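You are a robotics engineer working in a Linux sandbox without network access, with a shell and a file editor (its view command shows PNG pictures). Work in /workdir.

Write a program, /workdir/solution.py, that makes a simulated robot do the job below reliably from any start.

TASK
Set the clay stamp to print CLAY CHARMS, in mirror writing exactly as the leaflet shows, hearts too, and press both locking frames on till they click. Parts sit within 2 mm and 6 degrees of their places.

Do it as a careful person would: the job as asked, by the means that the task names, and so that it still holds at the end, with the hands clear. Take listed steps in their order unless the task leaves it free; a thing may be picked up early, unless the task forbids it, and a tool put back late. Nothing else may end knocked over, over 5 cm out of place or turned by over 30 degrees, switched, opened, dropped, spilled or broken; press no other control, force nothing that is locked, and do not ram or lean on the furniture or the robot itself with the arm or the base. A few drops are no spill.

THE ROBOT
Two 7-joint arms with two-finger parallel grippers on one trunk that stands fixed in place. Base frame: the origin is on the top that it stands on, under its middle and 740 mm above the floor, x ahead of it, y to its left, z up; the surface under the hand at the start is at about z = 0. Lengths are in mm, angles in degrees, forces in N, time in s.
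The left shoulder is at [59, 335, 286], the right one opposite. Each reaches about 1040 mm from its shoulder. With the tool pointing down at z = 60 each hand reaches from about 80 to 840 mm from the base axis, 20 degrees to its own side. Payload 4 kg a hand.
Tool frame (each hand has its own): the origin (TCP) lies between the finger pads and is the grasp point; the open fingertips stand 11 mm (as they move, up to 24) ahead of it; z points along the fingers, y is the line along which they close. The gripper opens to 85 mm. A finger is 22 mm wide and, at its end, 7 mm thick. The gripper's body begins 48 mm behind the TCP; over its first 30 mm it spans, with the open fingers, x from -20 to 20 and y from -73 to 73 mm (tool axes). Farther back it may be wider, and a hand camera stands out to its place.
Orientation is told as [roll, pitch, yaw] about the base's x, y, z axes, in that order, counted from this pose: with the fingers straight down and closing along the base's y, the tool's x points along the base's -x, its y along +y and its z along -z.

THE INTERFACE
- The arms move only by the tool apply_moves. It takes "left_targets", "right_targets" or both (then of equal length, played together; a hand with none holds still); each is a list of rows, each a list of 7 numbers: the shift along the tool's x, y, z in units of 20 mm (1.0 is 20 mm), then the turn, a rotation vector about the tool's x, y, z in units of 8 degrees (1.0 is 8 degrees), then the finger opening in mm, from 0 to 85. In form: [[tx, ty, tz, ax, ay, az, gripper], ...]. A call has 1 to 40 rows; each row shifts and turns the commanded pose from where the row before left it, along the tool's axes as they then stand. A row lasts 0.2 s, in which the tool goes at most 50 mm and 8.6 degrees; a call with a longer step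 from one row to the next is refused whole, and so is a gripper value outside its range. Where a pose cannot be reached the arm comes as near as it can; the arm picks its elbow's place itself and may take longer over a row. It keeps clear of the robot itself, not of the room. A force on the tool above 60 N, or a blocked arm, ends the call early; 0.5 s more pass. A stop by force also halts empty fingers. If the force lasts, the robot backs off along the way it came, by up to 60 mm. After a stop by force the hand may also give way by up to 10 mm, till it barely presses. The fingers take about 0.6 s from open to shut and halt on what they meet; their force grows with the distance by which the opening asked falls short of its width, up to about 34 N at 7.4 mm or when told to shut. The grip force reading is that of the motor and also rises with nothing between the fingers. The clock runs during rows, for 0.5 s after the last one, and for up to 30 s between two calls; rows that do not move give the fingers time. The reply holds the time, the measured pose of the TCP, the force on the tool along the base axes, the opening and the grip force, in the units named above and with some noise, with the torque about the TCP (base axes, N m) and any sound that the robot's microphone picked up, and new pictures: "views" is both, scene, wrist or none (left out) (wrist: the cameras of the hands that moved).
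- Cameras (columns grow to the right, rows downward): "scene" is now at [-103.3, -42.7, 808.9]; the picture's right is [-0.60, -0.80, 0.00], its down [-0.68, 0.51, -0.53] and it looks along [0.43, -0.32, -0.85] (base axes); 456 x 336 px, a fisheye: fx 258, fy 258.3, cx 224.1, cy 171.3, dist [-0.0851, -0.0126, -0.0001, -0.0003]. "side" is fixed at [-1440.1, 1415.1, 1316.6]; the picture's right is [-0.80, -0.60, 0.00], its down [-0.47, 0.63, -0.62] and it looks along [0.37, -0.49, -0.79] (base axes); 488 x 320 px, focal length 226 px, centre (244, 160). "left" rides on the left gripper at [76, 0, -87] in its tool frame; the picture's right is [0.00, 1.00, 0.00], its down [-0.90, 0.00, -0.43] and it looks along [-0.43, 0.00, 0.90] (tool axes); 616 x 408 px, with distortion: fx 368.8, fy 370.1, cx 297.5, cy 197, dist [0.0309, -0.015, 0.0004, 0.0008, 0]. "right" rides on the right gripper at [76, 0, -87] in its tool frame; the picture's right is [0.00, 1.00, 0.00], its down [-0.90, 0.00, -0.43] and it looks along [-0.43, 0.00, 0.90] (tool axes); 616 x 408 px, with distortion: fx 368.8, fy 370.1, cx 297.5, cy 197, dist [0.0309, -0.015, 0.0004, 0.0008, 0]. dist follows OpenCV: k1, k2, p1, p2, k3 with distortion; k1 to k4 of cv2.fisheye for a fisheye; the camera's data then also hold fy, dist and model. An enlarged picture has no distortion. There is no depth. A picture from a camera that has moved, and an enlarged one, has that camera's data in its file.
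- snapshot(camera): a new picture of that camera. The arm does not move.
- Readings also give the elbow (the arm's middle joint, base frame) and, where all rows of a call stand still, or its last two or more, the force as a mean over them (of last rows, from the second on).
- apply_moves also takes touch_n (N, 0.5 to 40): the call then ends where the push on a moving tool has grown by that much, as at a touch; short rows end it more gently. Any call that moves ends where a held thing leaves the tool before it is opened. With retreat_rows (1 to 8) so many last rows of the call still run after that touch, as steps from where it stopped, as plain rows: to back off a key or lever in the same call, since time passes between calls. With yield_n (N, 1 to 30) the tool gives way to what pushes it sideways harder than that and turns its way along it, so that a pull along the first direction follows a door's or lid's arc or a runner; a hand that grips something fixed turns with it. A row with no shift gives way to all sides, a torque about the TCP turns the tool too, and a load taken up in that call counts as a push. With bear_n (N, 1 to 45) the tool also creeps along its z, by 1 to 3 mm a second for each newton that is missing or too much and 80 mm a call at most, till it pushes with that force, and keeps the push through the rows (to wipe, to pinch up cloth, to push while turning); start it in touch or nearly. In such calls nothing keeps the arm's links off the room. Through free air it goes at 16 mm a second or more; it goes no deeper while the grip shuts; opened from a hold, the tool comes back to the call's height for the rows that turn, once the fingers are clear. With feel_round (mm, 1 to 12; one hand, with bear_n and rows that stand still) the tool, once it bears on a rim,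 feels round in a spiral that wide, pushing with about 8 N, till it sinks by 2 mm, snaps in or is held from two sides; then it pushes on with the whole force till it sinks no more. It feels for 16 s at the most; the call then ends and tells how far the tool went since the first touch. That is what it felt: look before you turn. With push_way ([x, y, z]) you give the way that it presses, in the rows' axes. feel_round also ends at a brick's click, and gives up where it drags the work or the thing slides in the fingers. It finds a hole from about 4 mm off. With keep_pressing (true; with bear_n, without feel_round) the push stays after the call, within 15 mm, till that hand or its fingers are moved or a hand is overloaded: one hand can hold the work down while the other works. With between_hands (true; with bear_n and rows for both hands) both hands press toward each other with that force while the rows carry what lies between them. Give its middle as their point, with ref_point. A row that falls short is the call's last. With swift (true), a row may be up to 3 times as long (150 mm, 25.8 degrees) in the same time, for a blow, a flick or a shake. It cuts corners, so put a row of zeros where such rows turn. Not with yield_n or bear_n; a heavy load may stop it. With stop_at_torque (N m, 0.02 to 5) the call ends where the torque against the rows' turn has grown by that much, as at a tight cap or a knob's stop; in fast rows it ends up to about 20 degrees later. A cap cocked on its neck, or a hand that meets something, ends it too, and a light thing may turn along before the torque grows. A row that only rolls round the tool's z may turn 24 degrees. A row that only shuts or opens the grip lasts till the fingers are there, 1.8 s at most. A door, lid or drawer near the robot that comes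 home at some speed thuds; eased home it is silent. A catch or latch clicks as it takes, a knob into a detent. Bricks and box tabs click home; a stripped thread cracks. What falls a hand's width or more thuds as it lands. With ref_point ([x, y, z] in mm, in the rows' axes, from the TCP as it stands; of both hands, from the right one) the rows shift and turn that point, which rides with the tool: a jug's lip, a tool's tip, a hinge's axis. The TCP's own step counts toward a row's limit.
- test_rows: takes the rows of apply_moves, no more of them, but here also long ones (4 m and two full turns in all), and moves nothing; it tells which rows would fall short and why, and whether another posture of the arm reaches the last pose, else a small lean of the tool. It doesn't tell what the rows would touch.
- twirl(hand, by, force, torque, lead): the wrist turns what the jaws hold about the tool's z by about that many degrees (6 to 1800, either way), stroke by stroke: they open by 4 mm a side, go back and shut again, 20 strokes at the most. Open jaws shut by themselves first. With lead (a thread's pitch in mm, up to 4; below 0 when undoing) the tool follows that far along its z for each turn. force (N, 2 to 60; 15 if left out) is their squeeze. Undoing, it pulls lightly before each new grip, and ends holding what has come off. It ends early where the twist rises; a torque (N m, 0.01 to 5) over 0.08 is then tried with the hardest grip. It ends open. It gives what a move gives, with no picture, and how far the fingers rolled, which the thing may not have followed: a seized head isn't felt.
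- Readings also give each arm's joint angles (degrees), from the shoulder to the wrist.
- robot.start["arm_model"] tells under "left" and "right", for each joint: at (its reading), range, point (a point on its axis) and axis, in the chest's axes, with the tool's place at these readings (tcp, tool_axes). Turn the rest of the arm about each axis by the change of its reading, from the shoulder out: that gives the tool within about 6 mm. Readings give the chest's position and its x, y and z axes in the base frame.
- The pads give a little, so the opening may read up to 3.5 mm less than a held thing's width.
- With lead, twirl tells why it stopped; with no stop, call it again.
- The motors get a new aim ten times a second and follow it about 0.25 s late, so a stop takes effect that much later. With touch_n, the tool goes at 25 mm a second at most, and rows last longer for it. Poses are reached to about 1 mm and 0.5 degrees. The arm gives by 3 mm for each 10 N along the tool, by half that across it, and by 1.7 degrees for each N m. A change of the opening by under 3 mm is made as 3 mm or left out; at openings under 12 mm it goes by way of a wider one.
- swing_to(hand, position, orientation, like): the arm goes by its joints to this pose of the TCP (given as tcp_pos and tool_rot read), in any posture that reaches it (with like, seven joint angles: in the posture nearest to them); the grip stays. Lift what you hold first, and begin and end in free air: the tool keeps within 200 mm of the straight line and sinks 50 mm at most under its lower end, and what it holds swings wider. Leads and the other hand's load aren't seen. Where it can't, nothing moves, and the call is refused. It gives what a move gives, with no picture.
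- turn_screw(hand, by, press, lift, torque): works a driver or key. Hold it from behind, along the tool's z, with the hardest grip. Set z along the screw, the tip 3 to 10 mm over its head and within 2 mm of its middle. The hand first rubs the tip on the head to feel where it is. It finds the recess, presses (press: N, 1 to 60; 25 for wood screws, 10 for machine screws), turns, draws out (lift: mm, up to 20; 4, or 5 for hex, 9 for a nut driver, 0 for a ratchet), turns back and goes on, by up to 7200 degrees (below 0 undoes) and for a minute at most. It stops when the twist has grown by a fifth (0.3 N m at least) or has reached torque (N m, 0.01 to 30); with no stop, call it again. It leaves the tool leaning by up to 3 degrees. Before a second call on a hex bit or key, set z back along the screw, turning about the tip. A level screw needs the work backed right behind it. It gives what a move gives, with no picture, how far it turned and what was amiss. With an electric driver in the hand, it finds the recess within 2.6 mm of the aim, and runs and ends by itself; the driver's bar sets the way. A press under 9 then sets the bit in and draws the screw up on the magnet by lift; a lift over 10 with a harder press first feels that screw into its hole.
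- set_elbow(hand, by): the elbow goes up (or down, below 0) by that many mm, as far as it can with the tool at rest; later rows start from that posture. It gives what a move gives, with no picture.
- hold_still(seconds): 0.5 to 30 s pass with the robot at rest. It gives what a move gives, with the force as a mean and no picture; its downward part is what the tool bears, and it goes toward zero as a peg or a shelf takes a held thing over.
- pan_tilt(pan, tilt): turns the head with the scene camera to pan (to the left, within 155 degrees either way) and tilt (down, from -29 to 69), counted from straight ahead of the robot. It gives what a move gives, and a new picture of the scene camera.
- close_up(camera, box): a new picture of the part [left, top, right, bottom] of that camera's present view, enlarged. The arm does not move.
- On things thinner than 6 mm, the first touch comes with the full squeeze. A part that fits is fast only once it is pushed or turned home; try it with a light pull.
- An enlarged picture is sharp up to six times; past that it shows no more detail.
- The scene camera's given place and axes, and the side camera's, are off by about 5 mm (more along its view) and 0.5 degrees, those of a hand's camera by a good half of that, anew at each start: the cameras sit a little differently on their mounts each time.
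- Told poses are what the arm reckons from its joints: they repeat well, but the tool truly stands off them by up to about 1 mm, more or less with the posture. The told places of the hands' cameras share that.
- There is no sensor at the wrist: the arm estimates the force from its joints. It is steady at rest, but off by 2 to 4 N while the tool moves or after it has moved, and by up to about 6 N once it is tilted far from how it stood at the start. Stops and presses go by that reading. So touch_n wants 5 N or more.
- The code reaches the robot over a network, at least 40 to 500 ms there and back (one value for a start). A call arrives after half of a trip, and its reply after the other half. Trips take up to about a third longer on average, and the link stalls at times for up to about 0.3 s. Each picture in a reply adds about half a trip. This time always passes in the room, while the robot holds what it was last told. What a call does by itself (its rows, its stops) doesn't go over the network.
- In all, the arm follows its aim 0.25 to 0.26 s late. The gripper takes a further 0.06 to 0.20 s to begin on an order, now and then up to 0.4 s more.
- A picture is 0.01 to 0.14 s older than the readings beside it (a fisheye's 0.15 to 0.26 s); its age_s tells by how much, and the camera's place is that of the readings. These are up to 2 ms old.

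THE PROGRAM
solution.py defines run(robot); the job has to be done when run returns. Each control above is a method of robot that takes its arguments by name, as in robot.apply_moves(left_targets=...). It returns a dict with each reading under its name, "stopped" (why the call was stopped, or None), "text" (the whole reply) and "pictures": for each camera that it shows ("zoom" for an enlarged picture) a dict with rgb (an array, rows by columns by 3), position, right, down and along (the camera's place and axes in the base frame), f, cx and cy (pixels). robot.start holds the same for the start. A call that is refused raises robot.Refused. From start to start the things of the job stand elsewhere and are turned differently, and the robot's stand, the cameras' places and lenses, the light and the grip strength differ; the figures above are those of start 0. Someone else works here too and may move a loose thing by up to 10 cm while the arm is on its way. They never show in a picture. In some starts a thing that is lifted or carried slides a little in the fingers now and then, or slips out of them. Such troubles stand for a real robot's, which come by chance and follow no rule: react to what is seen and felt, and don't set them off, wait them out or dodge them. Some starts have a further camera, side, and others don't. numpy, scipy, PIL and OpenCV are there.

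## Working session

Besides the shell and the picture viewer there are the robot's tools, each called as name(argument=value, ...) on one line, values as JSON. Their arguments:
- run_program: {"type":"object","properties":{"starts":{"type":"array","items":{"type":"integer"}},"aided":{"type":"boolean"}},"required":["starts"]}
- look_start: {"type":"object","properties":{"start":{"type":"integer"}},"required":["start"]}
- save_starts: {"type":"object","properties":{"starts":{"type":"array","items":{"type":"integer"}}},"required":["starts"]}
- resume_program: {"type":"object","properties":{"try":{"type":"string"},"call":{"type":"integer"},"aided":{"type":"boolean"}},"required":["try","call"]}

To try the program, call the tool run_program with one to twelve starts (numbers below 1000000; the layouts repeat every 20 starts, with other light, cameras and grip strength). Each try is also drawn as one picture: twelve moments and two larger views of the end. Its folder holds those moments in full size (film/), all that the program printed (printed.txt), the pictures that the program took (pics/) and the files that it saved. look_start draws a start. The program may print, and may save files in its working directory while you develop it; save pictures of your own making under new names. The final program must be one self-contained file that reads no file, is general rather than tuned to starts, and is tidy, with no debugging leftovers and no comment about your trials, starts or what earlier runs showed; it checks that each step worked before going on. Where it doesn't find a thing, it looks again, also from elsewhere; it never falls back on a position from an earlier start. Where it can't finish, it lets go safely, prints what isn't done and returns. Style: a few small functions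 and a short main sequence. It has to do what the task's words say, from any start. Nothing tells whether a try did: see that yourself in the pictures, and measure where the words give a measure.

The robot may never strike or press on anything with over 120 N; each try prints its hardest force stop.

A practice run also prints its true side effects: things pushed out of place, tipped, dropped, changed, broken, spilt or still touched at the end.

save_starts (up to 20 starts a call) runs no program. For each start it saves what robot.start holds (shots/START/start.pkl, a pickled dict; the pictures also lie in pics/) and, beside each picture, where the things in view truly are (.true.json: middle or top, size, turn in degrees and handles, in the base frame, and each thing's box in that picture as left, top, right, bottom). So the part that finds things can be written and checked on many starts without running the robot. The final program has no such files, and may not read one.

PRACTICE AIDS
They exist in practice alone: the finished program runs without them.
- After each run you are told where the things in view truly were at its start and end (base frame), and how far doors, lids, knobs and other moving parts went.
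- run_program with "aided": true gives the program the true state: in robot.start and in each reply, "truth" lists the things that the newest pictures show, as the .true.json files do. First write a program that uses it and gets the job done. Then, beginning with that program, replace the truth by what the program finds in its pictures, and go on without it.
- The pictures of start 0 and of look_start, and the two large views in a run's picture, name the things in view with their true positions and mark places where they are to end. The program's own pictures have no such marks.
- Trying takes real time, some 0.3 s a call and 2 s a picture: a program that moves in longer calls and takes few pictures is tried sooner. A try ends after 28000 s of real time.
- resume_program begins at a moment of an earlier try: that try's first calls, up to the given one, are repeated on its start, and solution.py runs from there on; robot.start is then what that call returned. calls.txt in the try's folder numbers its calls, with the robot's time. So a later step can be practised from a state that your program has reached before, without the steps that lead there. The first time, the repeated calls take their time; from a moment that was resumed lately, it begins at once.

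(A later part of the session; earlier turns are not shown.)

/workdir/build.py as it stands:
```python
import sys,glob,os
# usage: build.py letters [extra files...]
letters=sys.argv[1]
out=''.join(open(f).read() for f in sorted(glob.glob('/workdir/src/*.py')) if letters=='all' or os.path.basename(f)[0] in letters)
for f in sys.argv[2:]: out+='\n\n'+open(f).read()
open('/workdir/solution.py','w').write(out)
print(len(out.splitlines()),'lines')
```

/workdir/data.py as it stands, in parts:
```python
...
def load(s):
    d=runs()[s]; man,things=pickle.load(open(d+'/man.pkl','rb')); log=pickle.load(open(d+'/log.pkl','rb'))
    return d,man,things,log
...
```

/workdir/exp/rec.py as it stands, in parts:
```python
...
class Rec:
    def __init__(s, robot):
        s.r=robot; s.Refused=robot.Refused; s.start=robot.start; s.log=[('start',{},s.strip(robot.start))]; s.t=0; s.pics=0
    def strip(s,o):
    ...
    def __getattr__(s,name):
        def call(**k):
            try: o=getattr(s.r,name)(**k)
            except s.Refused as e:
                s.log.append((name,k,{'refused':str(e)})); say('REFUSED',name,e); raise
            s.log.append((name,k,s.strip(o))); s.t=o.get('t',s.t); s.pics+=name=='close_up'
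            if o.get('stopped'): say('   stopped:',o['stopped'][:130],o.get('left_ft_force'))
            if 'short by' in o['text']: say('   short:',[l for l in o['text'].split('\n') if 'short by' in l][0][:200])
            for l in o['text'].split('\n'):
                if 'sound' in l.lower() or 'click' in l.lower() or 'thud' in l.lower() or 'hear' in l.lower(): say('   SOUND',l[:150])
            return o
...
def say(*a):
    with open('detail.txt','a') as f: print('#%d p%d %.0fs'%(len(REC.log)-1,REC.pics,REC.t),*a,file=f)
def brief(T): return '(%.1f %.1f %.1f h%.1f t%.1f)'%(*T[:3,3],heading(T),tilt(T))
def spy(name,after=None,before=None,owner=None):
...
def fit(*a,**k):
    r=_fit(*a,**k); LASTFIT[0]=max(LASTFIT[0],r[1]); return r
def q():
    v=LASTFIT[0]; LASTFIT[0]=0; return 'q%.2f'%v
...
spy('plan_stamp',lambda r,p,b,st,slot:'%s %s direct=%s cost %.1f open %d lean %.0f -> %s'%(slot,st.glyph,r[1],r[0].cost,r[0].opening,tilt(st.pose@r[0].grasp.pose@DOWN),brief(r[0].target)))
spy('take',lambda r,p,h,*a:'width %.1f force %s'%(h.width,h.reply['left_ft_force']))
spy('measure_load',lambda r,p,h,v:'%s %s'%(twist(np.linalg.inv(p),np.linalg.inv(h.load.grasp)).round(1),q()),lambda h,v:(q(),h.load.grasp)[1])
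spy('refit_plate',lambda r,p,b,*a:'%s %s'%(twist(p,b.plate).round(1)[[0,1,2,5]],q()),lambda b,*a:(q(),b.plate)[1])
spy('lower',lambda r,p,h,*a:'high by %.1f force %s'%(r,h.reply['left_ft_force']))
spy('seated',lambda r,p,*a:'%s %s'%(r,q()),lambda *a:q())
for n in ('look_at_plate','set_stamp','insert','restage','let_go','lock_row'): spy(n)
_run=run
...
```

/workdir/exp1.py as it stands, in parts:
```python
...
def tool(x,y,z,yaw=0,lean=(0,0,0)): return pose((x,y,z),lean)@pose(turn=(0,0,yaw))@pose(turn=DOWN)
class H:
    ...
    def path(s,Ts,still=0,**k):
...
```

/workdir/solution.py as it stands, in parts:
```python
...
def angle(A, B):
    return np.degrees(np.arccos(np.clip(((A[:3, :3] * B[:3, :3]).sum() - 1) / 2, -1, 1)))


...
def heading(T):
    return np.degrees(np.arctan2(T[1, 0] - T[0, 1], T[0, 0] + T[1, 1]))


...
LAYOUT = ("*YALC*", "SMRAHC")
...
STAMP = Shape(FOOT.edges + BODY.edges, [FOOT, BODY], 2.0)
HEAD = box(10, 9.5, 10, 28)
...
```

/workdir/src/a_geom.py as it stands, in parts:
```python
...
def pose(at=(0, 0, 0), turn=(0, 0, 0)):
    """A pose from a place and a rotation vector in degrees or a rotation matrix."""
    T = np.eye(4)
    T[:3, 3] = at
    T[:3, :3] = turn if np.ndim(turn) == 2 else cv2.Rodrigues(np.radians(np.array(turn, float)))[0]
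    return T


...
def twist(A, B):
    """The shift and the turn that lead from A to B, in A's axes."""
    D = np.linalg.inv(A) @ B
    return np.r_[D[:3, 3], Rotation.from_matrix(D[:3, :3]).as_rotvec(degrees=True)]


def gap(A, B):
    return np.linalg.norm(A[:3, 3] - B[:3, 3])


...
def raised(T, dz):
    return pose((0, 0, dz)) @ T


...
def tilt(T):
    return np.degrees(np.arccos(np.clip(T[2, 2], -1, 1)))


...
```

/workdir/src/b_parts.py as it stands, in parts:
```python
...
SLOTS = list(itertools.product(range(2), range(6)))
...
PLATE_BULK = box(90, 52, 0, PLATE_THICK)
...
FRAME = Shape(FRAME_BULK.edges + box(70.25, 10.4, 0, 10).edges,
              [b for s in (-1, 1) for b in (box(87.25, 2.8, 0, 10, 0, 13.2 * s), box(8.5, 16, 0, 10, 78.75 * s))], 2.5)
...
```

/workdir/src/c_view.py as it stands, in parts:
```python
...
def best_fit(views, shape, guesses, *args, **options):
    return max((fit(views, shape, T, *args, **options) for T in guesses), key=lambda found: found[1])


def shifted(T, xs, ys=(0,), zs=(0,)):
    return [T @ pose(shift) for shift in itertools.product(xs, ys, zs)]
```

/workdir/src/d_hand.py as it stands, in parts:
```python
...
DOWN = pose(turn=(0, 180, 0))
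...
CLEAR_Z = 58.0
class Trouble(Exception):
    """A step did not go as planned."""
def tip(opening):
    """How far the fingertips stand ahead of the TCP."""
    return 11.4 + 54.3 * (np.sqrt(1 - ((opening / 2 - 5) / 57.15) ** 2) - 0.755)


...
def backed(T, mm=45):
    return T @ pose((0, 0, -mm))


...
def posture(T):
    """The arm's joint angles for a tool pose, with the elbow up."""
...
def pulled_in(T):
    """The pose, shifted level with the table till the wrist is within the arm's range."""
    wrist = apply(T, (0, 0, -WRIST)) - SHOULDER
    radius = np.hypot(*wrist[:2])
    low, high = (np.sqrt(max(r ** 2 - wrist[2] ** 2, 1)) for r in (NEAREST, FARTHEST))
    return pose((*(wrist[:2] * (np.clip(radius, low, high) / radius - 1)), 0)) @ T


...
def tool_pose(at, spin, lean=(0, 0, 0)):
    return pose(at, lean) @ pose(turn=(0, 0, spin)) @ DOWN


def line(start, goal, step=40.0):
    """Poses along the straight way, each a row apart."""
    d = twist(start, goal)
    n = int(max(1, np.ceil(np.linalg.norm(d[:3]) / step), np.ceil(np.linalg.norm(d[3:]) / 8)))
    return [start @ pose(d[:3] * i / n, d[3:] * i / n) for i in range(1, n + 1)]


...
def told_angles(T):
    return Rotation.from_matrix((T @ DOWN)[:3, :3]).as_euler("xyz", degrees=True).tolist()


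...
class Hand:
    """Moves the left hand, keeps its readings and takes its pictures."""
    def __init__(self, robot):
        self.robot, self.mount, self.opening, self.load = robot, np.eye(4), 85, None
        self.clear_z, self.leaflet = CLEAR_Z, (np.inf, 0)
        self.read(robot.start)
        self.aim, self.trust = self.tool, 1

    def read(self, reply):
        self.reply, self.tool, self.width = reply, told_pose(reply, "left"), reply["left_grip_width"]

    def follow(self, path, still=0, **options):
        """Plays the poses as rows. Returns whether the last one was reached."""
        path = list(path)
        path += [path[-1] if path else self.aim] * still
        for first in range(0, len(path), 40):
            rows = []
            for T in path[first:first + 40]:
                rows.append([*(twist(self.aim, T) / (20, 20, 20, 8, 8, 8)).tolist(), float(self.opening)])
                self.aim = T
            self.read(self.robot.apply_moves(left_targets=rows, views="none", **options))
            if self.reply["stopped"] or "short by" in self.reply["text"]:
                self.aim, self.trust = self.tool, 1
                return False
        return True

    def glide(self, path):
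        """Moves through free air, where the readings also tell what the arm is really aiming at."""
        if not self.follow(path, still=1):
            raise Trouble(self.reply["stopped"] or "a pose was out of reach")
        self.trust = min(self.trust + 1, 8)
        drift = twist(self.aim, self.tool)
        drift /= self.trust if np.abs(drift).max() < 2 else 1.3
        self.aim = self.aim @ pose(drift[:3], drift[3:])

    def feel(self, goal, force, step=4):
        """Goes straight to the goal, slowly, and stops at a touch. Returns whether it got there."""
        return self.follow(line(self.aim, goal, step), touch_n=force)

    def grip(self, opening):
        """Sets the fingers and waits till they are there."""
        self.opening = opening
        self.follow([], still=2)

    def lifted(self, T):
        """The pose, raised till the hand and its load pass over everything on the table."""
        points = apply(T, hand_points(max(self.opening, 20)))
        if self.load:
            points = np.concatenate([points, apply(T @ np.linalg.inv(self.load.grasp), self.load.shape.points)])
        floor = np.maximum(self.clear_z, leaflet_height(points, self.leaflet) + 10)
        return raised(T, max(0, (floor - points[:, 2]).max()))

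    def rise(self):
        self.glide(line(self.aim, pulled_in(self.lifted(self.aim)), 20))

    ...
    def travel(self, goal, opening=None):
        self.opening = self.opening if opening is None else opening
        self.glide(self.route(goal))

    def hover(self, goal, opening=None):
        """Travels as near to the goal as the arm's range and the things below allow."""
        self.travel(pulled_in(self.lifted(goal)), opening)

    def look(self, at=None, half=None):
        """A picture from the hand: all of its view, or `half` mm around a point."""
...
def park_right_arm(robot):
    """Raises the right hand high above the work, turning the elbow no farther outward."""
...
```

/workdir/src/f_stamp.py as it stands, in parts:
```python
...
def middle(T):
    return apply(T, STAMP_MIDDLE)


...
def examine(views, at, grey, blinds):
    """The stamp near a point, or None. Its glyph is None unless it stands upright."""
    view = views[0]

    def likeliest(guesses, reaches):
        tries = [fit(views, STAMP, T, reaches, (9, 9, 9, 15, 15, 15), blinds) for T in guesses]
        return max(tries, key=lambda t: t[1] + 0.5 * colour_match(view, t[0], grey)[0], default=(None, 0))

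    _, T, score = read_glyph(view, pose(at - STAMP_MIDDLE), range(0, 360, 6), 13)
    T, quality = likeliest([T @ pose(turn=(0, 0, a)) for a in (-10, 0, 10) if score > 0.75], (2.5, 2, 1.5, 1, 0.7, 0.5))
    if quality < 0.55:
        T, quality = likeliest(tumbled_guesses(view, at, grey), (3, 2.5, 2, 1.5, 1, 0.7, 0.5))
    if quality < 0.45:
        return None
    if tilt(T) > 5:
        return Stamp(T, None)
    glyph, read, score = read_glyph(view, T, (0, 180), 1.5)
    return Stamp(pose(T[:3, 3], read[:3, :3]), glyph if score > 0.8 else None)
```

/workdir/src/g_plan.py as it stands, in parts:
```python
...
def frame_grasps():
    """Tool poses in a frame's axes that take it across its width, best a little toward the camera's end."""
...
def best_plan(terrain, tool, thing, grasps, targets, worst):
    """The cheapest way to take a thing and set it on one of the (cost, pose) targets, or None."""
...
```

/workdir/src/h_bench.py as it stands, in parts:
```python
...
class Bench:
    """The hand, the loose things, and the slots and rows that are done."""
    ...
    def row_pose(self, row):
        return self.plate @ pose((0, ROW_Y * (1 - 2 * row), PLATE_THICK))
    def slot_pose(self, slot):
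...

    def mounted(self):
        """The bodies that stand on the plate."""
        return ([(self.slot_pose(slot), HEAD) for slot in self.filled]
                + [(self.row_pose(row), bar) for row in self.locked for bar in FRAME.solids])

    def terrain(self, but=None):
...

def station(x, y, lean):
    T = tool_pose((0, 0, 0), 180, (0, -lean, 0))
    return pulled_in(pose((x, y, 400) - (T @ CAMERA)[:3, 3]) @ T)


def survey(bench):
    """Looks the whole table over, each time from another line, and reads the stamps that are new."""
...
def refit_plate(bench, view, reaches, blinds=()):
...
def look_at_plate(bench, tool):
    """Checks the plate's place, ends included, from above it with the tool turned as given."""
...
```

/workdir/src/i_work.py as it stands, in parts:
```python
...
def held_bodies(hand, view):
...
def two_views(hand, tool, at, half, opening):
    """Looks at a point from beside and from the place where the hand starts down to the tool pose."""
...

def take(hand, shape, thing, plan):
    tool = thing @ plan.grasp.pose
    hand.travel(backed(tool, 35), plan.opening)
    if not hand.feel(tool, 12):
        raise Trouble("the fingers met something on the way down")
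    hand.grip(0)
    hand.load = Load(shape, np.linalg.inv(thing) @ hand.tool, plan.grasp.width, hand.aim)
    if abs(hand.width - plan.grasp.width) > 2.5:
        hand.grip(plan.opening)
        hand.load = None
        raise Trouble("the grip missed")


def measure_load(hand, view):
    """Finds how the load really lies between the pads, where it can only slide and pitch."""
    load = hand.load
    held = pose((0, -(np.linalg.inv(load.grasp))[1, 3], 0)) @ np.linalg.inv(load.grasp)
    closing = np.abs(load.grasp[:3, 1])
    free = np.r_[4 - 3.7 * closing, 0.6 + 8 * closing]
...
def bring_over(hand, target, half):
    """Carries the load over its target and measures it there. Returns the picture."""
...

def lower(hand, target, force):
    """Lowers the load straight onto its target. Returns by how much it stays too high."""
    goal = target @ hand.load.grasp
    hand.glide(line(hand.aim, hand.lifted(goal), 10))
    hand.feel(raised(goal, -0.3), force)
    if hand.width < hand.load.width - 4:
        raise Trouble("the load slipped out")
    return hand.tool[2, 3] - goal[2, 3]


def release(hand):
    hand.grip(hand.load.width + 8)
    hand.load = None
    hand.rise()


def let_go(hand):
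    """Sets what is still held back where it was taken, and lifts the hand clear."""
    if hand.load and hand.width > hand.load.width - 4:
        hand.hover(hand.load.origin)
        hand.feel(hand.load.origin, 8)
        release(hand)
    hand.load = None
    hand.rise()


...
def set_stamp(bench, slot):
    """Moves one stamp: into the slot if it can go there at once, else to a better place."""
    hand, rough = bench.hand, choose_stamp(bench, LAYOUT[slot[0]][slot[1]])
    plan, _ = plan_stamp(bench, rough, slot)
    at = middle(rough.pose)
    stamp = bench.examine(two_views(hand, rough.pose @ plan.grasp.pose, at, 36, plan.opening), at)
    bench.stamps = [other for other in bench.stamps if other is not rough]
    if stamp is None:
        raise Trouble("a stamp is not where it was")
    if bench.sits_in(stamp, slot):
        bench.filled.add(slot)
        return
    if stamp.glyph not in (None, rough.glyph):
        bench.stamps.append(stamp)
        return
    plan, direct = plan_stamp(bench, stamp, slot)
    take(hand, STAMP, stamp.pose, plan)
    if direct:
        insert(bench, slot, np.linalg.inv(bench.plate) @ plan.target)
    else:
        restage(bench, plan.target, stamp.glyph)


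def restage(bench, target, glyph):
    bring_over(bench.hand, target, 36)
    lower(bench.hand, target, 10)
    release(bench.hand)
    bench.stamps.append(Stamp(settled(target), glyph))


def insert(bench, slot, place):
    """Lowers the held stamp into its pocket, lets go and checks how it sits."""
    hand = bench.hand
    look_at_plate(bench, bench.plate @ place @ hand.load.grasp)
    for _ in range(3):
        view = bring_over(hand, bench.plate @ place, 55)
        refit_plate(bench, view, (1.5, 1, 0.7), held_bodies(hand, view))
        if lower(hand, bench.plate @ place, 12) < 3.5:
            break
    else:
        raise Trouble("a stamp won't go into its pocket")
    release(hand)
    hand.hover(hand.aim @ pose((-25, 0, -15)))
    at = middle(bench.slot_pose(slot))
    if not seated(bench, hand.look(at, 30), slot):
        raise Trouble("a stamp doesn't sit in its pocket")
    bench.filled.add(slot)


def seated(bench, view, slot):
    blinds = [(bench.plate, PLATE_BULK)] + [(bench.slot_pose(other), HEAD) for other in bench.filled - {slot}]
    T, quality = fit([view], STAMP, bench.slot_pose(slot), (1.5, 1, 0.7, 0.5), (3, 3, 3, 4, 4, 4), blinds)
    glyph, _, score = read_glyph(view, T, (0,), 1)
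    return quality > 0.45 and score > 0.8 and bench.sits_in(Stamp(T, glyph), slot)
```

```bash
cd /workdir && python - <<'E'
p='src/d_hand.py'; s=open(p).read()
old=s[s.index("    def follow(self"):s.index("    def grip(self")]
new='''    def follow(self, path, still=0, **options):
        """Plays the poses as rows. Returns whether the last one was reached."""
        rows = []
        for T in path + [path[-1] if path else self.aim] * still:
            rows.append([*(twist(self.aim, T) / (20, 20, 20, 8, 8, 8)).tolist(), float(self.opening)])
            self.aim = T
        self.read(self.robot.apply_moves(left_targets=rows, views="none", **options))
        if self.reply["stopped"] or "short by" in self.reply["text"] or "bear_n" in options:
            self.aim, self.trust = self.tool, 1
            return False
        return True

    def glide(self, path):
        """Moves through free air, where the readings also tell what the arm is really aiming at."""
        for part in np.array_split(path, len(path) // 12 + 1):
            self.mind_posture()
            if not self.follow(list(part), still=1):
                raise Trouble(self.reply["stopped"] or "a pose was out of reach")
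        self.trust = min(self.trust + 1, 8)
        drift = twist(self.aim, self.tool)
        drift /= self.trust if np.abs(drift).max() < 2 else 1.3
        self.aim = self.aim @ pose(drift[:3], drift[3:])

    def mind_posture(self):
        """Keeps the elbow up and the wrist bent downward, wherever the hand has room for that."""
        joints, here = self.reply["left_joint angles"], self.aim
        if gap(self.lifted(here), here) > 3:
            return
        if joints[5] < 0:
            high = pulled_in(raised(here, 80))
            self.follow(line(here, high))
            self.read(self.robot.swing_to(hand="left", position=high[:3, 3].tolist(), orientation=told_angles(high),
                                          like=posture(high).tolist()))
            self.aim, self.trust = high, 1
            self.follow(line(high, here))
        elif abs(joints[2]) > 28:
            self.read(self.robot.set_elbow(hand="left", by=300))

    def feel(self, goal, force):
        """Goes straight to the goal, slowly, and stops at a touch. Returns whether it got there."""
        return self.follow(line(self.aim, goal, max(4, gap(self.aim, goal) / 36)), touch_n=force)

    def press(self, force, **options):
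        """Pushes straight down."""
        self.follow([], still=5, bear_n=force, push_way=(-self.aim[2, :3]).tolist(), **options)

'''
s=s.replace(old,new)
open(p,'w').write(s)

p='src/f_stamp.py'; s=open(p).read()
s=s.replace("if quality < 0.55:","if quality < 0.6:").replace("if quality < 0.45:","if quality < 0.55:")
open(p,'w').write(s)

p='src/i_work.py'; s=open(p).read()
old=s[s.index("def lower(hand"):s.index("def release")]
new='''def lower(hand, target, near):
    """Lowers the load onto its target, feeling round if it catches. Returns whether it came that near."""
    goal = target @ hand.load.grasp
    hand.glide(line(hand.aim, hand.lifted(goal), 10))
    hand.feel(raised(goal, -0.3), 10)
    if hand.tool[2, 3] - goal[2, 3] > near:
        hand.press(8, feel_round=2)
    if hand.width < hand.load.width - 4:
        raise Trouble("the load slipped out")
    return hand.tool[2, 3] - goal[2, 3] < near


'''
s=s.replace(old,new)
s=s.replace("lower(bench.hand, target, 10)","lower(bench.hand, target, np.inf)")
old=s[s.index("def insert(bench"):s.index("    hand.hover(hand.aim @ pose((-25")]
new='''def fit_on_plate(bench, place, half, near):
    """Brings the load down on its place, which is given in the plate's axes."""
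    hand = bench.hand
    look_at_plate(bench, bench.plate @ place @ hand.load.grasp)
    for _ in range(3):
        view = bring_over(hand, bench.plate @ place, half)
        refit_plate(bench, view, (1.5, 1, 0.7), held_bodies(hand, view))
        if lower(hand, bench.plate @ place, near):
            return
    raise Trouble("a part won't go into its place")


def insert(bench, slot, place):
    """Lowers the held stamp into its pocket, lets go and checks how it sits."""
    hand = bench.hand
    fit_on_plate(bench, place, 55, 3.5)
    release(hand)
'''
s=s.replace(old,new)
s+='''

def plan_frame(bench, frame, row):
    targets = [(0, bench.row_pose(row) @ pose(turn=(0, 0, turn))) for turn in (0, 180)]
    plan = best_plan(bench.terrain(), bench.hand.aim, frame, frame_grasps(), targets, 3)
    if plan is None:
        raise Trouble("a frame can't be reached")
    return plan


def lock_row(bench, row):
    """Takes the frame on the row's side, sets it over the stamps and the pins, and presses it home."""
    hand = bench.hand
    if not bench.frames:
        raise Trouble("no frame is in sight")
    bench.frames.sort(key=lambda T: gap(T, bench.row_pose(1 - row)) - gap(T, bench.row_pose(row)))
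    rough = bench.frames.pop()
    plan = plan_frame(bench, rough, row)
    views = two_views(hand, rough @ plan.grasp.pose, rough[:3, 3], 120, plan.opening)
    frame, quality = best_fit(views, FRAME, shifted(rough, (-5, 0, 5), (-3, 0, 3), (-3, 0, 3)),
                              (3, 2, 1.5, 1, 0.7), (9, 9, 9, 6, 6, 6), [(bench.plate, PLATE_BULK), *bench.mounted()])
    if quality < 0.5:
        raise Trouble("a frame is not where it was")
    plan = plan_frame(bench, frame, row)
    take(hand, FRAME, frame, plan)
    fit_on_plate(bench, np.linalg.inv(bench.plate) @ plan.target, 120, 5)
'''
open(p,'w').write(s)

p='exp/rec.py'; s=open(p).read()
s=s.replace("spy('lower',lambda r,p,h,*a:'high by %.1f force %s'%(r,h.reply['left_ft_force']))",
"spy('lower',lambda r,p,h,T,*a:'%s off %s force %s'%(r,twist(T,h.tool@np.linalg.inv(h.load.grasp)).round(1),h.reply['left_ft_force']))\nspy('press',lambda r,p,h,*a,**k:'%s moved %s force %s'%(a,(h.tool[:3,3]-p).round(1),h.reply['left_ft_force']),lambda h,*a,**k:h.tool[:3,3],owner=Hand)\nspy('plan_frame',lambda r,p,b,F,row:'%s %s cost %.1f open %d lean %.0f %s'%(row,brief(F),r.cost,r.opening,tilt(F@r.grasp.pose@DOWN),q()))")
s=s.replace("if o.get('stopped'): say('   stopped:',o['stopped'][:130],o.get('left_ft_force'))","if o.get('stopped'): say('   stopped:',o['stopped'][:90],o.get('left_ft_force'))\n            if name=='swing_to' and k['hand']=='left': say('   UNFLIP',o['left_joint angles'])")
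s=s.replace("'insert','restage'","'insert','fit_on_plate','restage'")
open(p,'w').write(s)
E
cat > exp/e3.py <<'E'
def run(robot):
    bench=Bench(robot); bench.filled=set(SLOTS); hand=bench.hand
    survey(bench)
    lock_row(bench,0)
    say(hand.reply['text'])
    hand.look()
    pickle.dump((bench.plate,hand.mount,hand.load.grasp,bench.frames,bench.board),open('state.pkl','wb'))
E
python build.py abcdefghi exp/e3.py exp/rec.py; tail -3 runs/010_start17/calls.txt
```

```text
1283 lines
401 653.3 s apply_moves
402 653.4 s close_up
403 654.4 s apply_moves
```

resume_program(try="010_start17", call=403)

```text
start 17: the program crashed; ended at 700 s after 23 calls; force stops 0; side effects: none; picture: runs/013_start17/film.png
truly, at the start (base frame, mm): steel stamp plate middle [470.0, -40.0, 22.0], turned 180.0 degrees; heart stamp middle [652.0, -21.0, 23.0], turned 113.0 degrees; letter c stamp middle [194.0, -83.0, 23.0], turned -97.0 degrees; letter l stamp middle [125.0, -77.0, 23.0], turned -128.0 degrees; letter a stamp middle [611.0, -50.0, 23.0], turned -15.0 degrees; letter y stamp middle [731.0, -171.0, 23.0], turned -71.0 degrees; heart stamp middle [324.0, 142.0, 10.0], turned -25.0 degrees; letter c stamp middle [314.0, -35.0, 23.0], turned -113.0 degrees; letter h stamp middle [834.0, 30.0, 23.0], turned -152.0 degrees; letter a stamp middle [625.0, -100.0, 23.0], turned -173.0 degrees; letter r stamp middle [309.0, -206.0, 11.0], turned 23.0 degrees; letter m stamp middle [626.0, 54.0, 23.0], turned -40.0 degrees; letter s stamp middle [125.0, 117.0, 23.0], turned -102.0 degrees; locking frame middle [470.0, -145.0, 14.0], turned -180.0 degrees; locking frame middle [470.0, 70.0, 14.0], turned -180.0 degrees; stamp ware board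 middle [470.0, -30.0, 5.0], turned 180.0 degrees
truly, at the end (base frame, mm): steel stamp plate middle [470.0, -40.0, 22.0], turned -180.0 degrees; heart stamp middle [529.0, -66.0, 31.0], turned -180.0 degrees; letter c stamp middle [411.0, -14.0, 31.0], turned 180.0 degrees; letter l stamp middle [458.0, -66.0, 31.0], turned -180.0 degrees; letter a stamp middle [482.0, -66.0, 31.0], turned -180.0 degrees; letter y stamp middle [505.0, -66.0, 31.0], turned -180.0 degrees; heart stamp middle [411.0, -66.0, 31.0], turned -180.0 degrees; letter c stamp middle [435.0, -66.0, 31.0], turned 180.0 degrees; letter h stamp middle [435.0, -14.0, 31.0], turned -180.0 degrees; letter a stamp middle [458.0, -14.0, 31.0], turned -179.0 degrees; letter r stamp middle [482.0, -14.0, 31.0], turned 180.0 degrees; letter m stamp middle [505.0, -14.0, 31.0], turned -180.0 degrees; letter s stamp middle [529.0, -14.0, 31.0], turned -180.0 degrees; locking frame middle [470.0, -145.0, 14.0], turned -180.0 degrees; locking frame middle [470.0, 70.0, 14.0], turned -180.0 degrees; letter t stamp middle [250.0, -100.0, 23.0], turned -6.0 degrees
calls 24 pics 7 sim 700 real 54
Traceback (most recent call last):
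  File "solution.py", line 1281, in run
    try: _run(REC)
         ~~~~^^^^^
  File "solution.py", line 1214, in run
    survey(bench)
    ~~~~~~^^^^^^^
  File "solution.py", line 1250, in g
    try: r=f(*a,**k)
           ~^^^^^^^^
  File "solution.py", line 934, in survey
    read_stamps(bench, stamp_spots(views, bench.grey, taken), stations, views)
    ~~~~~~~~~~~^^^^^^^^^^^^^^^^^^^^^^^^^^^^^^^^^^^^^^^^^^^^^^^^^^^^^^^^^^^^^^^
  File "solution.py", line 955, in read_stamps
    stamp = bench.examine([bench.hand.look(spot, 34)], spot)
                           ~~~~~~~~~~~~~~~^^^^^^^^^^
  File "solution.py", line 496, in look
    own = self.robot.start["pictures"]["left"]
          ~~~~~~~~~~~~~~~~~~~~~~~~~~~~^^^^^^^^
KeyError: 'left'
```

```bash
cd /workdir && sed -i "s/s.start=robot.start; s.log=/s.start=robot.start; s.start.setdefault('pictures',{}).setdefault('left',{'cx':303,'cy':202,'f':369}); s.log=/" exp/rec.py && python build.py abcdefghi exp/e3.py exp/rec.py
```

```text
1283 lines
```

resume_program(try="010_start17", call=403)

```text
start 17: the program ran to its end; ended at 727 s after 42 calls; force stops 0; side effects: st frame0 is still touched; picture: runs/014_start17/film.png
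truly, at the start (base frame, mm): steel stamp plate middle [470.0, -40.0, 22.0], turned 180.0 degrees; heart stamp middle [652.0, -21.0, 23.0], turned 113.0 degrees; letter c stamp middle [194.0, -83.0, 23.0], turned -97.0 degrees; letter l stamp middle [125.0, -77.0, 23.0], turned -128.0 degrees; letter a stamp middle [611.0, -50.0, 23.0], turned -15.0 degrees; letter y stamp middle [731.0, -171.0, 23.0], turned -71.0 degrees; heart stamp middle [324.0, 142.0, 10.0], turned -25.0 degrees; letter c stamp middle [314.0, -35.0, 23.0], turned -113.0 degrees; letter h stamp middle [834.0, 30.0, 23.0], turned -152.0 degrees; letter a stamp middle [625.0, -100.0, 23.0], turned -173.0 degrees; letter r stamp middle [309.0, -206.0, 11.0], turned 23.0 degrees; letter m stamp middle [626.0, 54.0, 23.0], turned -40.0 degrees; letter s stamp middle [125.0, 117.0, 23.0], turned -102.0 degrees; locking frame middle [470.0, -145.0, 14.0], turned -180.0 degrees; locking frame middle [470.0, 70.0, 14.0], turned -180.0 degrees; stamp ware board middle [470.0, -30.0, 5.0], turned 180.0 degrees
truly, at the end (base frame, mm): steel stamp plate middle [470.0, -40.0, 22.0], turned -180.0 degrees; heart stamp middle [529.0, -66.0, 31.0], turned -180.0 degrees; letter c stamp middle [411.0, -14.0, 31.0], turned 180.0 degrees; letter l stamp middle [458.0, -66.0, 31.0], turned -180.0 degrees; letter a stamp middle [482.0, -66.0, 31.0], turned -180.0 degrees; letter y stamp middle [505.0, -66.0, 31.0], turned -180.0 degrees; heart stamp middle [411.0, -66.0, 31.0], turned -180.0 degrees; letter c stamp middle [435.0, -66.0, 31.0], turned 180.0 degrees; letter h stamp middle [435.0, -14.0, 31.0], turned -180.0 degrees; letter a stamp middle [458.0, -14.0, 31.0], turned -179.0 degrees; letter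 r stamp middle [482.0, -14.0, 31.0], turned 180.0 degrees; letter m stamp middle [505.0, -14.0, 31.0], turned -180.0 degrees; letter s stamp middle [529.0, -14.0, 31.0], turned -180.0 degrees; locking frame middle [470.0, -66.0, 33.0], turned -180.0 degrees; locking frame middle [470.0, 70.0, 14.0], turned -180.0 degrees; stamp ware board middle [470.0, -30.0, 5.0], turned -180.0 degrees
calls 43 pics 14 sim 726 real 74
```

```bash
cd /workdir && cut -c1-260 runs/014_start17/detail.txt
```

```text
#19 p7 686s calibrate [-0.92, -0.54, -0.34, -0.11, -0.04, -0.0]
#24 p8 700s examine 1 ('T', '(250.8 -100.9 9.0 h-5.8 t0.0)') q0.87
#27 p9 705s examine 1 ('E', '(691.0 -100.6 9.0 h171.1 t0.0)') q0.89
#27 p9 705s survey plate (470.3 -40.0 9.0 h-179.7 t0.0) stamps T(251,-101) E(691,-101) frames ['(470.0 69.2 8.7 h-0.0 t0.6)', '(470.7 -146.1 9.1 h0.2 t0.5)'] leaflet [ 648. -206.]
#27 p9 705s plan_frame 0 (470.7 -146.1 9.1 h0.2 t0.5) cost 0.1 open 44 lean 1 q0.00
#32 p11 712s plan_frame 0 (470.3 -145.2 9.3 h0.2 t0.4) cost 0.1 open 44 lean 0 q0.74
#35 p11 719s take width 32.0 force [-1.1, -2.0, 0.9]
#37 p12 722s refit_plate [-0.2  0.1  0.1 -0. ] q0.87
#39 p13 723s measure_load [-0.1  0.5 -0.4  0.1  0.7  0.1] q0.82
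#39 p13 723s refit_plate [-0.  -0.1 -0.   0. ] q0.80
#41 p13 726s lower True off [-0.4 -0.3  1.3 -0.1  0.1  0. ] force [-0.9, -0.6, 2.7]
#41 p13 726s t: 726.5
left_tcp_pos: [479.9, -66.3, 56.2]
left_tool_rot: [0.0, 0.4, -179.6]
left_ft_force: [-0.9, -0.6, 2.7]
left_wrist_torque: [0.14, -0.24, 0.03]
left_grip_width: 32.0
left_gripper_force: 35.3
left_joint angles: [52.4, 51.0, 17.2, 76.8, -16.0, 54.3, -32.3]
left_elbow: [265.0, 72.9, 549.0]
right_tcp_pos: [628.8, -227.8, 918.3]
right_tool_rot: [85.8, -48.9, -75.0]
right_ft_force: [2.9, 0.0, -2.0]
right_wrist_torque: [0.17, -0.01, 0.04]
right_grip_width: 85.2
right_gripper_force: 0.1
right_joint angles: [-2.7, 8.1, -16.2, 35.1, 2.0, 49.8, 139.9]
right_elbow: [118.1, -338.2, 702.9]
left joints allow a turn about the tool's z of: [250.0, -170.0]
chest position: [-0.0, -0.3, 286.0]
chest axes: [[1.0, 0.0, 0.0], [0.0, 1.0, 0.0], [0.0, 0.0, 1.0]]
head pan, tilt: [10.3, 43.3]
```

```bash
cd /workdir && tail -3 runs/014_start17/calls.txt; cat > exp/e4.py <<'E'
def run(robot):
    hand=Hand(robot); hand.opening=0
    for f in (8,12,16,20,25,30):
        hand.press(f)
        r=hand.reply
        print(f,r['t'],r['left_tcp_pos'],r['left_tool_rot'],r['left_ft_force'],r['stopped'],r['text'].split('head pan')[1][20:],[k for k in r if k not in robot.start])
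    hand.grip(40); hand.rise(); hand.look()
E
python build.py abcd exp/e4.py exp/rec.py
```

```text
443 724.4 s apply_moves
444 726.5 s apply_moves
445 726.6 s close_up
598 lines
```

resume_program(try="014_start17", call=444)

```text
start 17: the program crashed; ended at 727 s after 0 calls; force stops 0; side effects: st frame0 is still touched; picture: runs/015_start17/film.png
truly, at the start (base frame, mm): steel stamp plate middle [470.0, -40.0, 22.0], turned 180.0 degrees; heart stamp middle [652.0, -21.0, 23.0], turned 113.0 degrees; letter c stamp middle [194.0, -83.0, 23.0], turned -97.0 degrees; letter l stamp middle [125.0, -77.0, 23.0], turned -128.0 degrees; letter a stamp middle [611.0, -50.0, 23.0], turned -15.0 degrees; letter y stamp middle [731.0, -171.0, 23.0], turned -71.0 degrees; heart stamp middle [324.0, 142.0, 10.0], turned -25.0 degrees; letter c stamp middle [314.0, -35.0, 23.0], turned -113.0 degrees; letter h stamp middle [834.0, 30.0, 23.0], turned -152.0 degrees; letter a stamp middle [625.0, -100.0, 23.0], turned -173.0 degrees; letter r stamp middle [309.0, -206.0, 11.0], turned 23.0 degrees; letter m stamp middle [626.0, 54.0, 23.0], turned -40.0 degrees; letter s stamp middle [125.0, 117.0, 23.0], turned -102.0 degrees; locking frame middle [470.0, -145.0, 14.0], turned -180.0 degrees; locking frame middle [470.0, 70.0, 14.0], turned -180.0 degrees; stamp ware board middle [470.0, -30.0, 5.0], turned 180.0 degrees
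truly, at the end (base frame, mm): steel stamp plate middle [470.0, -40.0, 22.0], turned -180.0 degrees; letter c stamp middle [411.0, -14.0, 31.0], turned 180.0 degrees; letter l stamp middle [458.0, -66.0, 31.0], turned -180.0 degrees; heart stamp middle [411.0, -66.0, 31.0], turned -180.0 degrees; letter c stamp middle [435.0, -66.0, 31.0], turned 180.0 degrees; letter h stamp middle [435.0, -14.0, 31.0], turned -180.0 degrees; letter a stamp middle [458.0, -14.0, 31.0], turned -179.0 degrees; locking frame middle [470.0, -66.0, 33.0], turned -180.0 degrees; locking frame middle [470.0, 70.0, 14.0], turned -180.0 degrees; stamp ware board middle [470.0, -30.0, 5.0], turned -180.0 degrees; letter t stamp middle [250.0, -100.0, 23.0], turned -6.0 degrees; clay stamp leaflet middle [858.0, -302.0, 133.0], turned 178.0 degrees
Traceback (most recent call last):
  File "solution.py", line 581, in <module>
    spy('examine',lambda r,p,b,views,at:'%d %s %s'%(len(views),r and (r.glyph,brief(r.pose)),q()),lambda *a:q(),owner=Bench)
                                                                                                                      ^^^^^
NameError: name 'Bench' is not defined
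```

```bash
cd /workdir && python build.py abcdefghi exp/e4.py exp/rec.py
```

```text
1283 lines
```

resume_program(try="014_start17", call=444)

```text
start 17: the program ran to its end; ended at 739 s after 9 calls; force stops 0; side effects: none; picture: runs/016_start17/film.png
truly, at the start (base frame, mm): steel stamp plate middle [470.0, -40.0, 22.0], turned 180.0 degrees; heart stamp middle [652.0, -21.0, 23.0], turned 113.0 degrees; letter c stamp middle [194.0, -83.0, 23.0], turned -97.0 degrees; letter l stamp middle [125.0, -77.0, 23.0], turned -128.0 degrees; letter a stamp middle [611.0, -50.0, 23.0], turned -15.0 degrees; letter y stamp middle [731.0, -171.0, 23.0], turned -71.0 degrees; heart stamp middle [324.0, 142.0, 10.0], turned -25.0 degrees; letter c stamp middle [314.0, -35.0, 23.0], turned -113.0 degrees; letter h stamp middle [834.0, 30.0, 23.0], turned -152.0 degrees; letter a stamp middle [625.0, -100.0, 23.0], turned -173.0 degrees; letter r stamp middle [309.0, -206.0, 11.0], turned 23.0 degrees; letter m stamp middle [626.0, 54.0, 23.0], turned -40.0 degrees; letter s stamp middle [125.0, 117.0, 23.0], turned -102.0 degrees; locking frame middle [470.0, -145.0, 14.0], turned -180.0 degrees; locking frame middle [470.0, 70.0, 14.0], turned -180.0 degrees; stamp ware board middle [470.0, -30.0, 5.0], turned 180.0 degrees
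truly, at the end (base frame, mm): steel stamp plate middle [470.0, -40.0, 22.0], turned -180.0 degrees; heart stamp middle [529.0, -66.0, 31.0], turned -180.0 degrees; letter l stamp middle [458.0, -66.0, 31.0], turned -180.0 degrees; letter a stamp middle [482.0, -66.0, 31.0], turned -180.0 degrees; letter y stamp middle [505.0, -66.0, 31.0], turned -180.0 degrees; heart stamp middle [411.0, -66.0, 31.0], turned -180.0 degrees; letter c stamp middle [435.0, -66.0, 31.0], turned 180.0 degrees; letter h stamp middle [435.0, -15.0, 31.0], turned -180.0 degrees; letter a stamp middle [458.0, -14.0, 31.0], turned -179.0 degrees; letter r stamp middle [482.0, -14.0, 31.0], turned -180.0 degrees; letter m stamp middle [506.0, -14.0, 31.0], turned -180.0 degrees; letter s stamp middle [529.0, -14.0, 31.0], turned -180.0 degrees; locking frame middle [470.0, -66.0, 32.0], turned -180.0 degrees; locking frame middle [470.0, 70.0, 14.0], turned -180.0 degrees; stamp ware board middle [470.0, -30.0, 5.0], turned -180.0 degrees; letter t stamp middle [250.0, -100.0, 23.0], turned -6.0 degrees
8 728.1 [480.2, -66.4, 56.0] [-0.1, 0.3, -179.7] [-2.2, 0.6, 7.9] None  ['left_mean force', 'right_mean force']
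12 729.6 [480.3, -66.5, 56.0] [-0.1, 0.3, -179.7] [-3.2, 1.7, 11.3] None  ['left_mean force', 'right_mean force']
16 731.2 [480.5, -66.6, 55.9] [-0.1, 0.3, -179.7] [-4.7, 3.1, 16.3] None  ['left_mean force', 'right_mean force']
20 732.8 [480.6, -66.6, 55.8] [0.0, 0.3, -179.7] [-5.8, 3.1, 20.9] None  ['left_mean force', 'right_mean force']
25 734.3 [480.2, -66.3, 54.6] [0.0, 0.4, -179.7] [-8.3, 6.1, 25.0] None 
heard: snap ['left_mean force', 'right_mean force', 'heard']
30 735.9 [480.2, -66.4, 54.6] [0.0, 0.5, -179.7] [-9.9, 7.4, 30.0] None  ['left_mean force', 'right_mean force']
calls 10 pics 1 sim 739 real 26
```

```bash
cd /workdir && python - <<'E'
import pickle
log=pickle.load(open('runs/016_start17/log.pkl','rb'))
print([repr(l[2].get('heard')) for l in log])
p='src/d_hand.py'; s=open(p).read()
s=s.replace('''        self.clear_z, self.leaflet = CLEAR_Z, (np.inf, 0)
''','''        self.clear_z, self.leaflet, self.heard = CLEAR_Z, (np.inf, 0), ""
''')
s=s.replace('''reply["left_grip_width"]

''','''reply["left_grip_width"]
        self.heard += str(reply.get("heard") or "")

''',1)
open(p,'w').write(s)

p='src/i_work.py'; s=open(p).read()
s=s.replace('''def take(hand, shape, thing, plan):
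''','''def take(hand, shape, thing, plan):
    """Grips a thing and lifts it a little. Returns False, with open fingers, if it resists that pull."""
''')
s=s.replace('''        raise Trouble("the grip missed")
''','''        raise Trouble("the grip missed")
    if hand.feel(raised(hand.aim, 8), 10):
        return True
    if not hand.holds():
        raise Trouble("the load slipped out")
    release(hand)
    return False
''')
s=s.replace('''    if hand.width < hand.load.width - 4:
''','''    if not hand.holds():
''')
s=s.replace("if hand.load and hand.width > hand.load.width - 4:","if hand.holds():")
s=s.replace('''    take(hand, STAMP, stamp.pose, plan)
''','''    if not take(hand, STAMP, stamp.pose, plan):
        raise Trouble("a stamp is stuck")
''')
old=s[s.index("    take(hand, FRAME"):]
new='''    if take(hand, FRAME, frame, plan):
        fit_on_plate(bench, np.linalg.inv(bench.plate) @ plan.target, 120, 4)
        release(hand)
        press_frame(bench, row)
    elif not bench.sits_on(frame, row):
        raise Trouble("a frame is stuck")
    bench.locked.add(row)


def press_frame(bench, row):
    """Presses on the frame's long bars, a fingertip on either side of the stamps, till it clicks."""
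    hand, top = bench.hand, raised(bench.row_pose(row), 10)
    tool = min((backed(top @ pose(turn=(0, 0, turn)) @ DOWN, tip(24)) for turn in (0, 180)),
               key=lambda T: angle(T, hand.aim))
    hand.travel(backed(tool, 25), 24)
    hand.heard = ""
    hand.feel(tool, 6)
    if gap(hand.tool, tool) > 5:
        raise Trouble("a frame stands too high")
    for force in (32, 44):
        hand.press(force)
        if "snap" in hand.heard or "click" in hand.heard:
            return hand.rise()
    raise Trouble("a frame did not click")


def inspect(bench):
    """Looks at everything on the plate. Returns the filled slots and the locked rows that are amiss."""
    hand = bench.hand
    hand.hover(tool_pose((*bench.plate[:2, 3], 110), heading(bench.plate) - 90), 85)
    view = hand.look()
    refit_plate(bench, view, (4, 3, 2, 1.5, 1))
    slots = {slot for slot in bench.filled if not seated(bench, hand.look(middle(bench.slot_pose(slot)), 30), slot)}
    heads = [(bench.slot_pose(slot), HEAD) for slot in bench.filled]
    fits = {row: fit([view], FRAME, bench.row_pose(row), (3, 2, 1.5, 1), (3, 3, 3, 2, 2, 2), heads)
            for row in bench.locked}
    return slots, {row for row, (T, quality) in fits.items() if quality < 0.45 or not bench.sits_on(T, row)}
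'''
s=s.replace(old,new)
s=s.replace('''    blinds = [(bench.plate, PLATE_BULK)] + [(bench.slot_pose(other), HEAD) for other in bench.filled - {slot}]
''','''    blinds = [(bench.plate, PLATE_BULK), *bench.mounted(but=slot)]
''')
open(p,'w').write(s)

p='src/d_hand.py'; s=open(p).read()
s=s.replace('''    def lifted(self, T):''','''    def holds(self):
        return bool(self.load) and self.width > self.load.width - 4

    def lifted(self, T):''')
open(p,'w').write(s)

p='src/h_bench.py'; s=open(p).read()
s=s.replace("def mounted(self):","def mounted(self, but=None):").replace("for slot in self.filled]\n","for slot in self.filled - {but}]\n")
s=s.replace('''

def station(''','''
    def sits_on(self, frame, row):
        turn = angle(frame, self.row_pose(row))
        return gap(frame, self.row_pose(row)) < 2.5 and min(turn, 180 - turn) < 3


def station(''')
open(p,'w').write(s)
E
cat > src/z_main.py <<'E'


# ---------------------------------------------------------------- the job

def next_step(bench):
    """Does what comes next: the stamps row by row, then the frames. Returns False when nothing is left."""
    empty = [slot for slot in SLOTS if slot not in bench.filled]
    unlocked = [row for row in range(2) if row not in bench.locked]
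    if empty:
        set_stamp(bench, empty[0])
    elif unlocked:
        amiss = {slot for slot in inspect(bench)[0] if slot[0] in unlocked}
        if amiss:
            bench.filled -= amiss
            raise Trouble("a stamp no longer sits in its pocket")
        lock_row(bench, unlocked[0])
    return bool(empty or unlocked)


def report(bench, slots, rows):
    for row, column in sorted(set(SLOTS) - bench.filled | slots):
        print(f"Not done: the stamp {LAYOUT[row][column]} in row {row + 1}, pocket {column + 1}")
    for row in sorted({0, 1} - bench.locked | rows):
        print(f"Not done: the frame of row {row + 1}")


def run(robot):
    bench, lost, amiss = Bench(robot), True, (set(), set())
    park_right_arm(robot)
    troubles = 0
    for _ in range(60):
        try:
            if lost:
                let_go(bench.hand)
                survey(bench)
                lost = False
            if not next_step(bench):
                amiss = inspect(bench)
                break
        except (Trouble, robot.Refused) as trouble:
            print(f"Looking again: {trouble}")
            lost = True
            troubles += 1
            if troubles > 5:
                break
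    let_go(bench.hand)
    report(bench, *amiss)
E
python - <<'E'
p='/workdir/exp/rec.py'; s=open(p).read()
s=s.replace("'let_go','lock_row')","'let_go','lock_row','press_frame')")
s=s.replace("spy('seated',lambda r,p,*a:'%s %s'%(r,q()),lambda *a:q())","spy('seated',lambda r,p,*a:'%s %s'%(r,q()),lambda *a:q())\nspy('inspect',lambda r,p,*a:r)")
s=s.replace("'sound' in l.lower() or 'click' in l.lower() or 'thud' in l.lower() or 'hear' in l.lower()","'heard' in l.lower()")
s=s.replace("'width %.1f force %s'%(h.width","'%s width %.1f force %s'%(r,h.width")
open(p,'w').write(s)
E
python build.py all exp/rec.py; python -m pyflakes solution.py 2>&1 | head
```

```text
['None', 'None', 'None', 'None', 'None', "'snap'", 'None', 'None', 'None', 'None']
1373 lines
python3.13: No module named pyflakes
```

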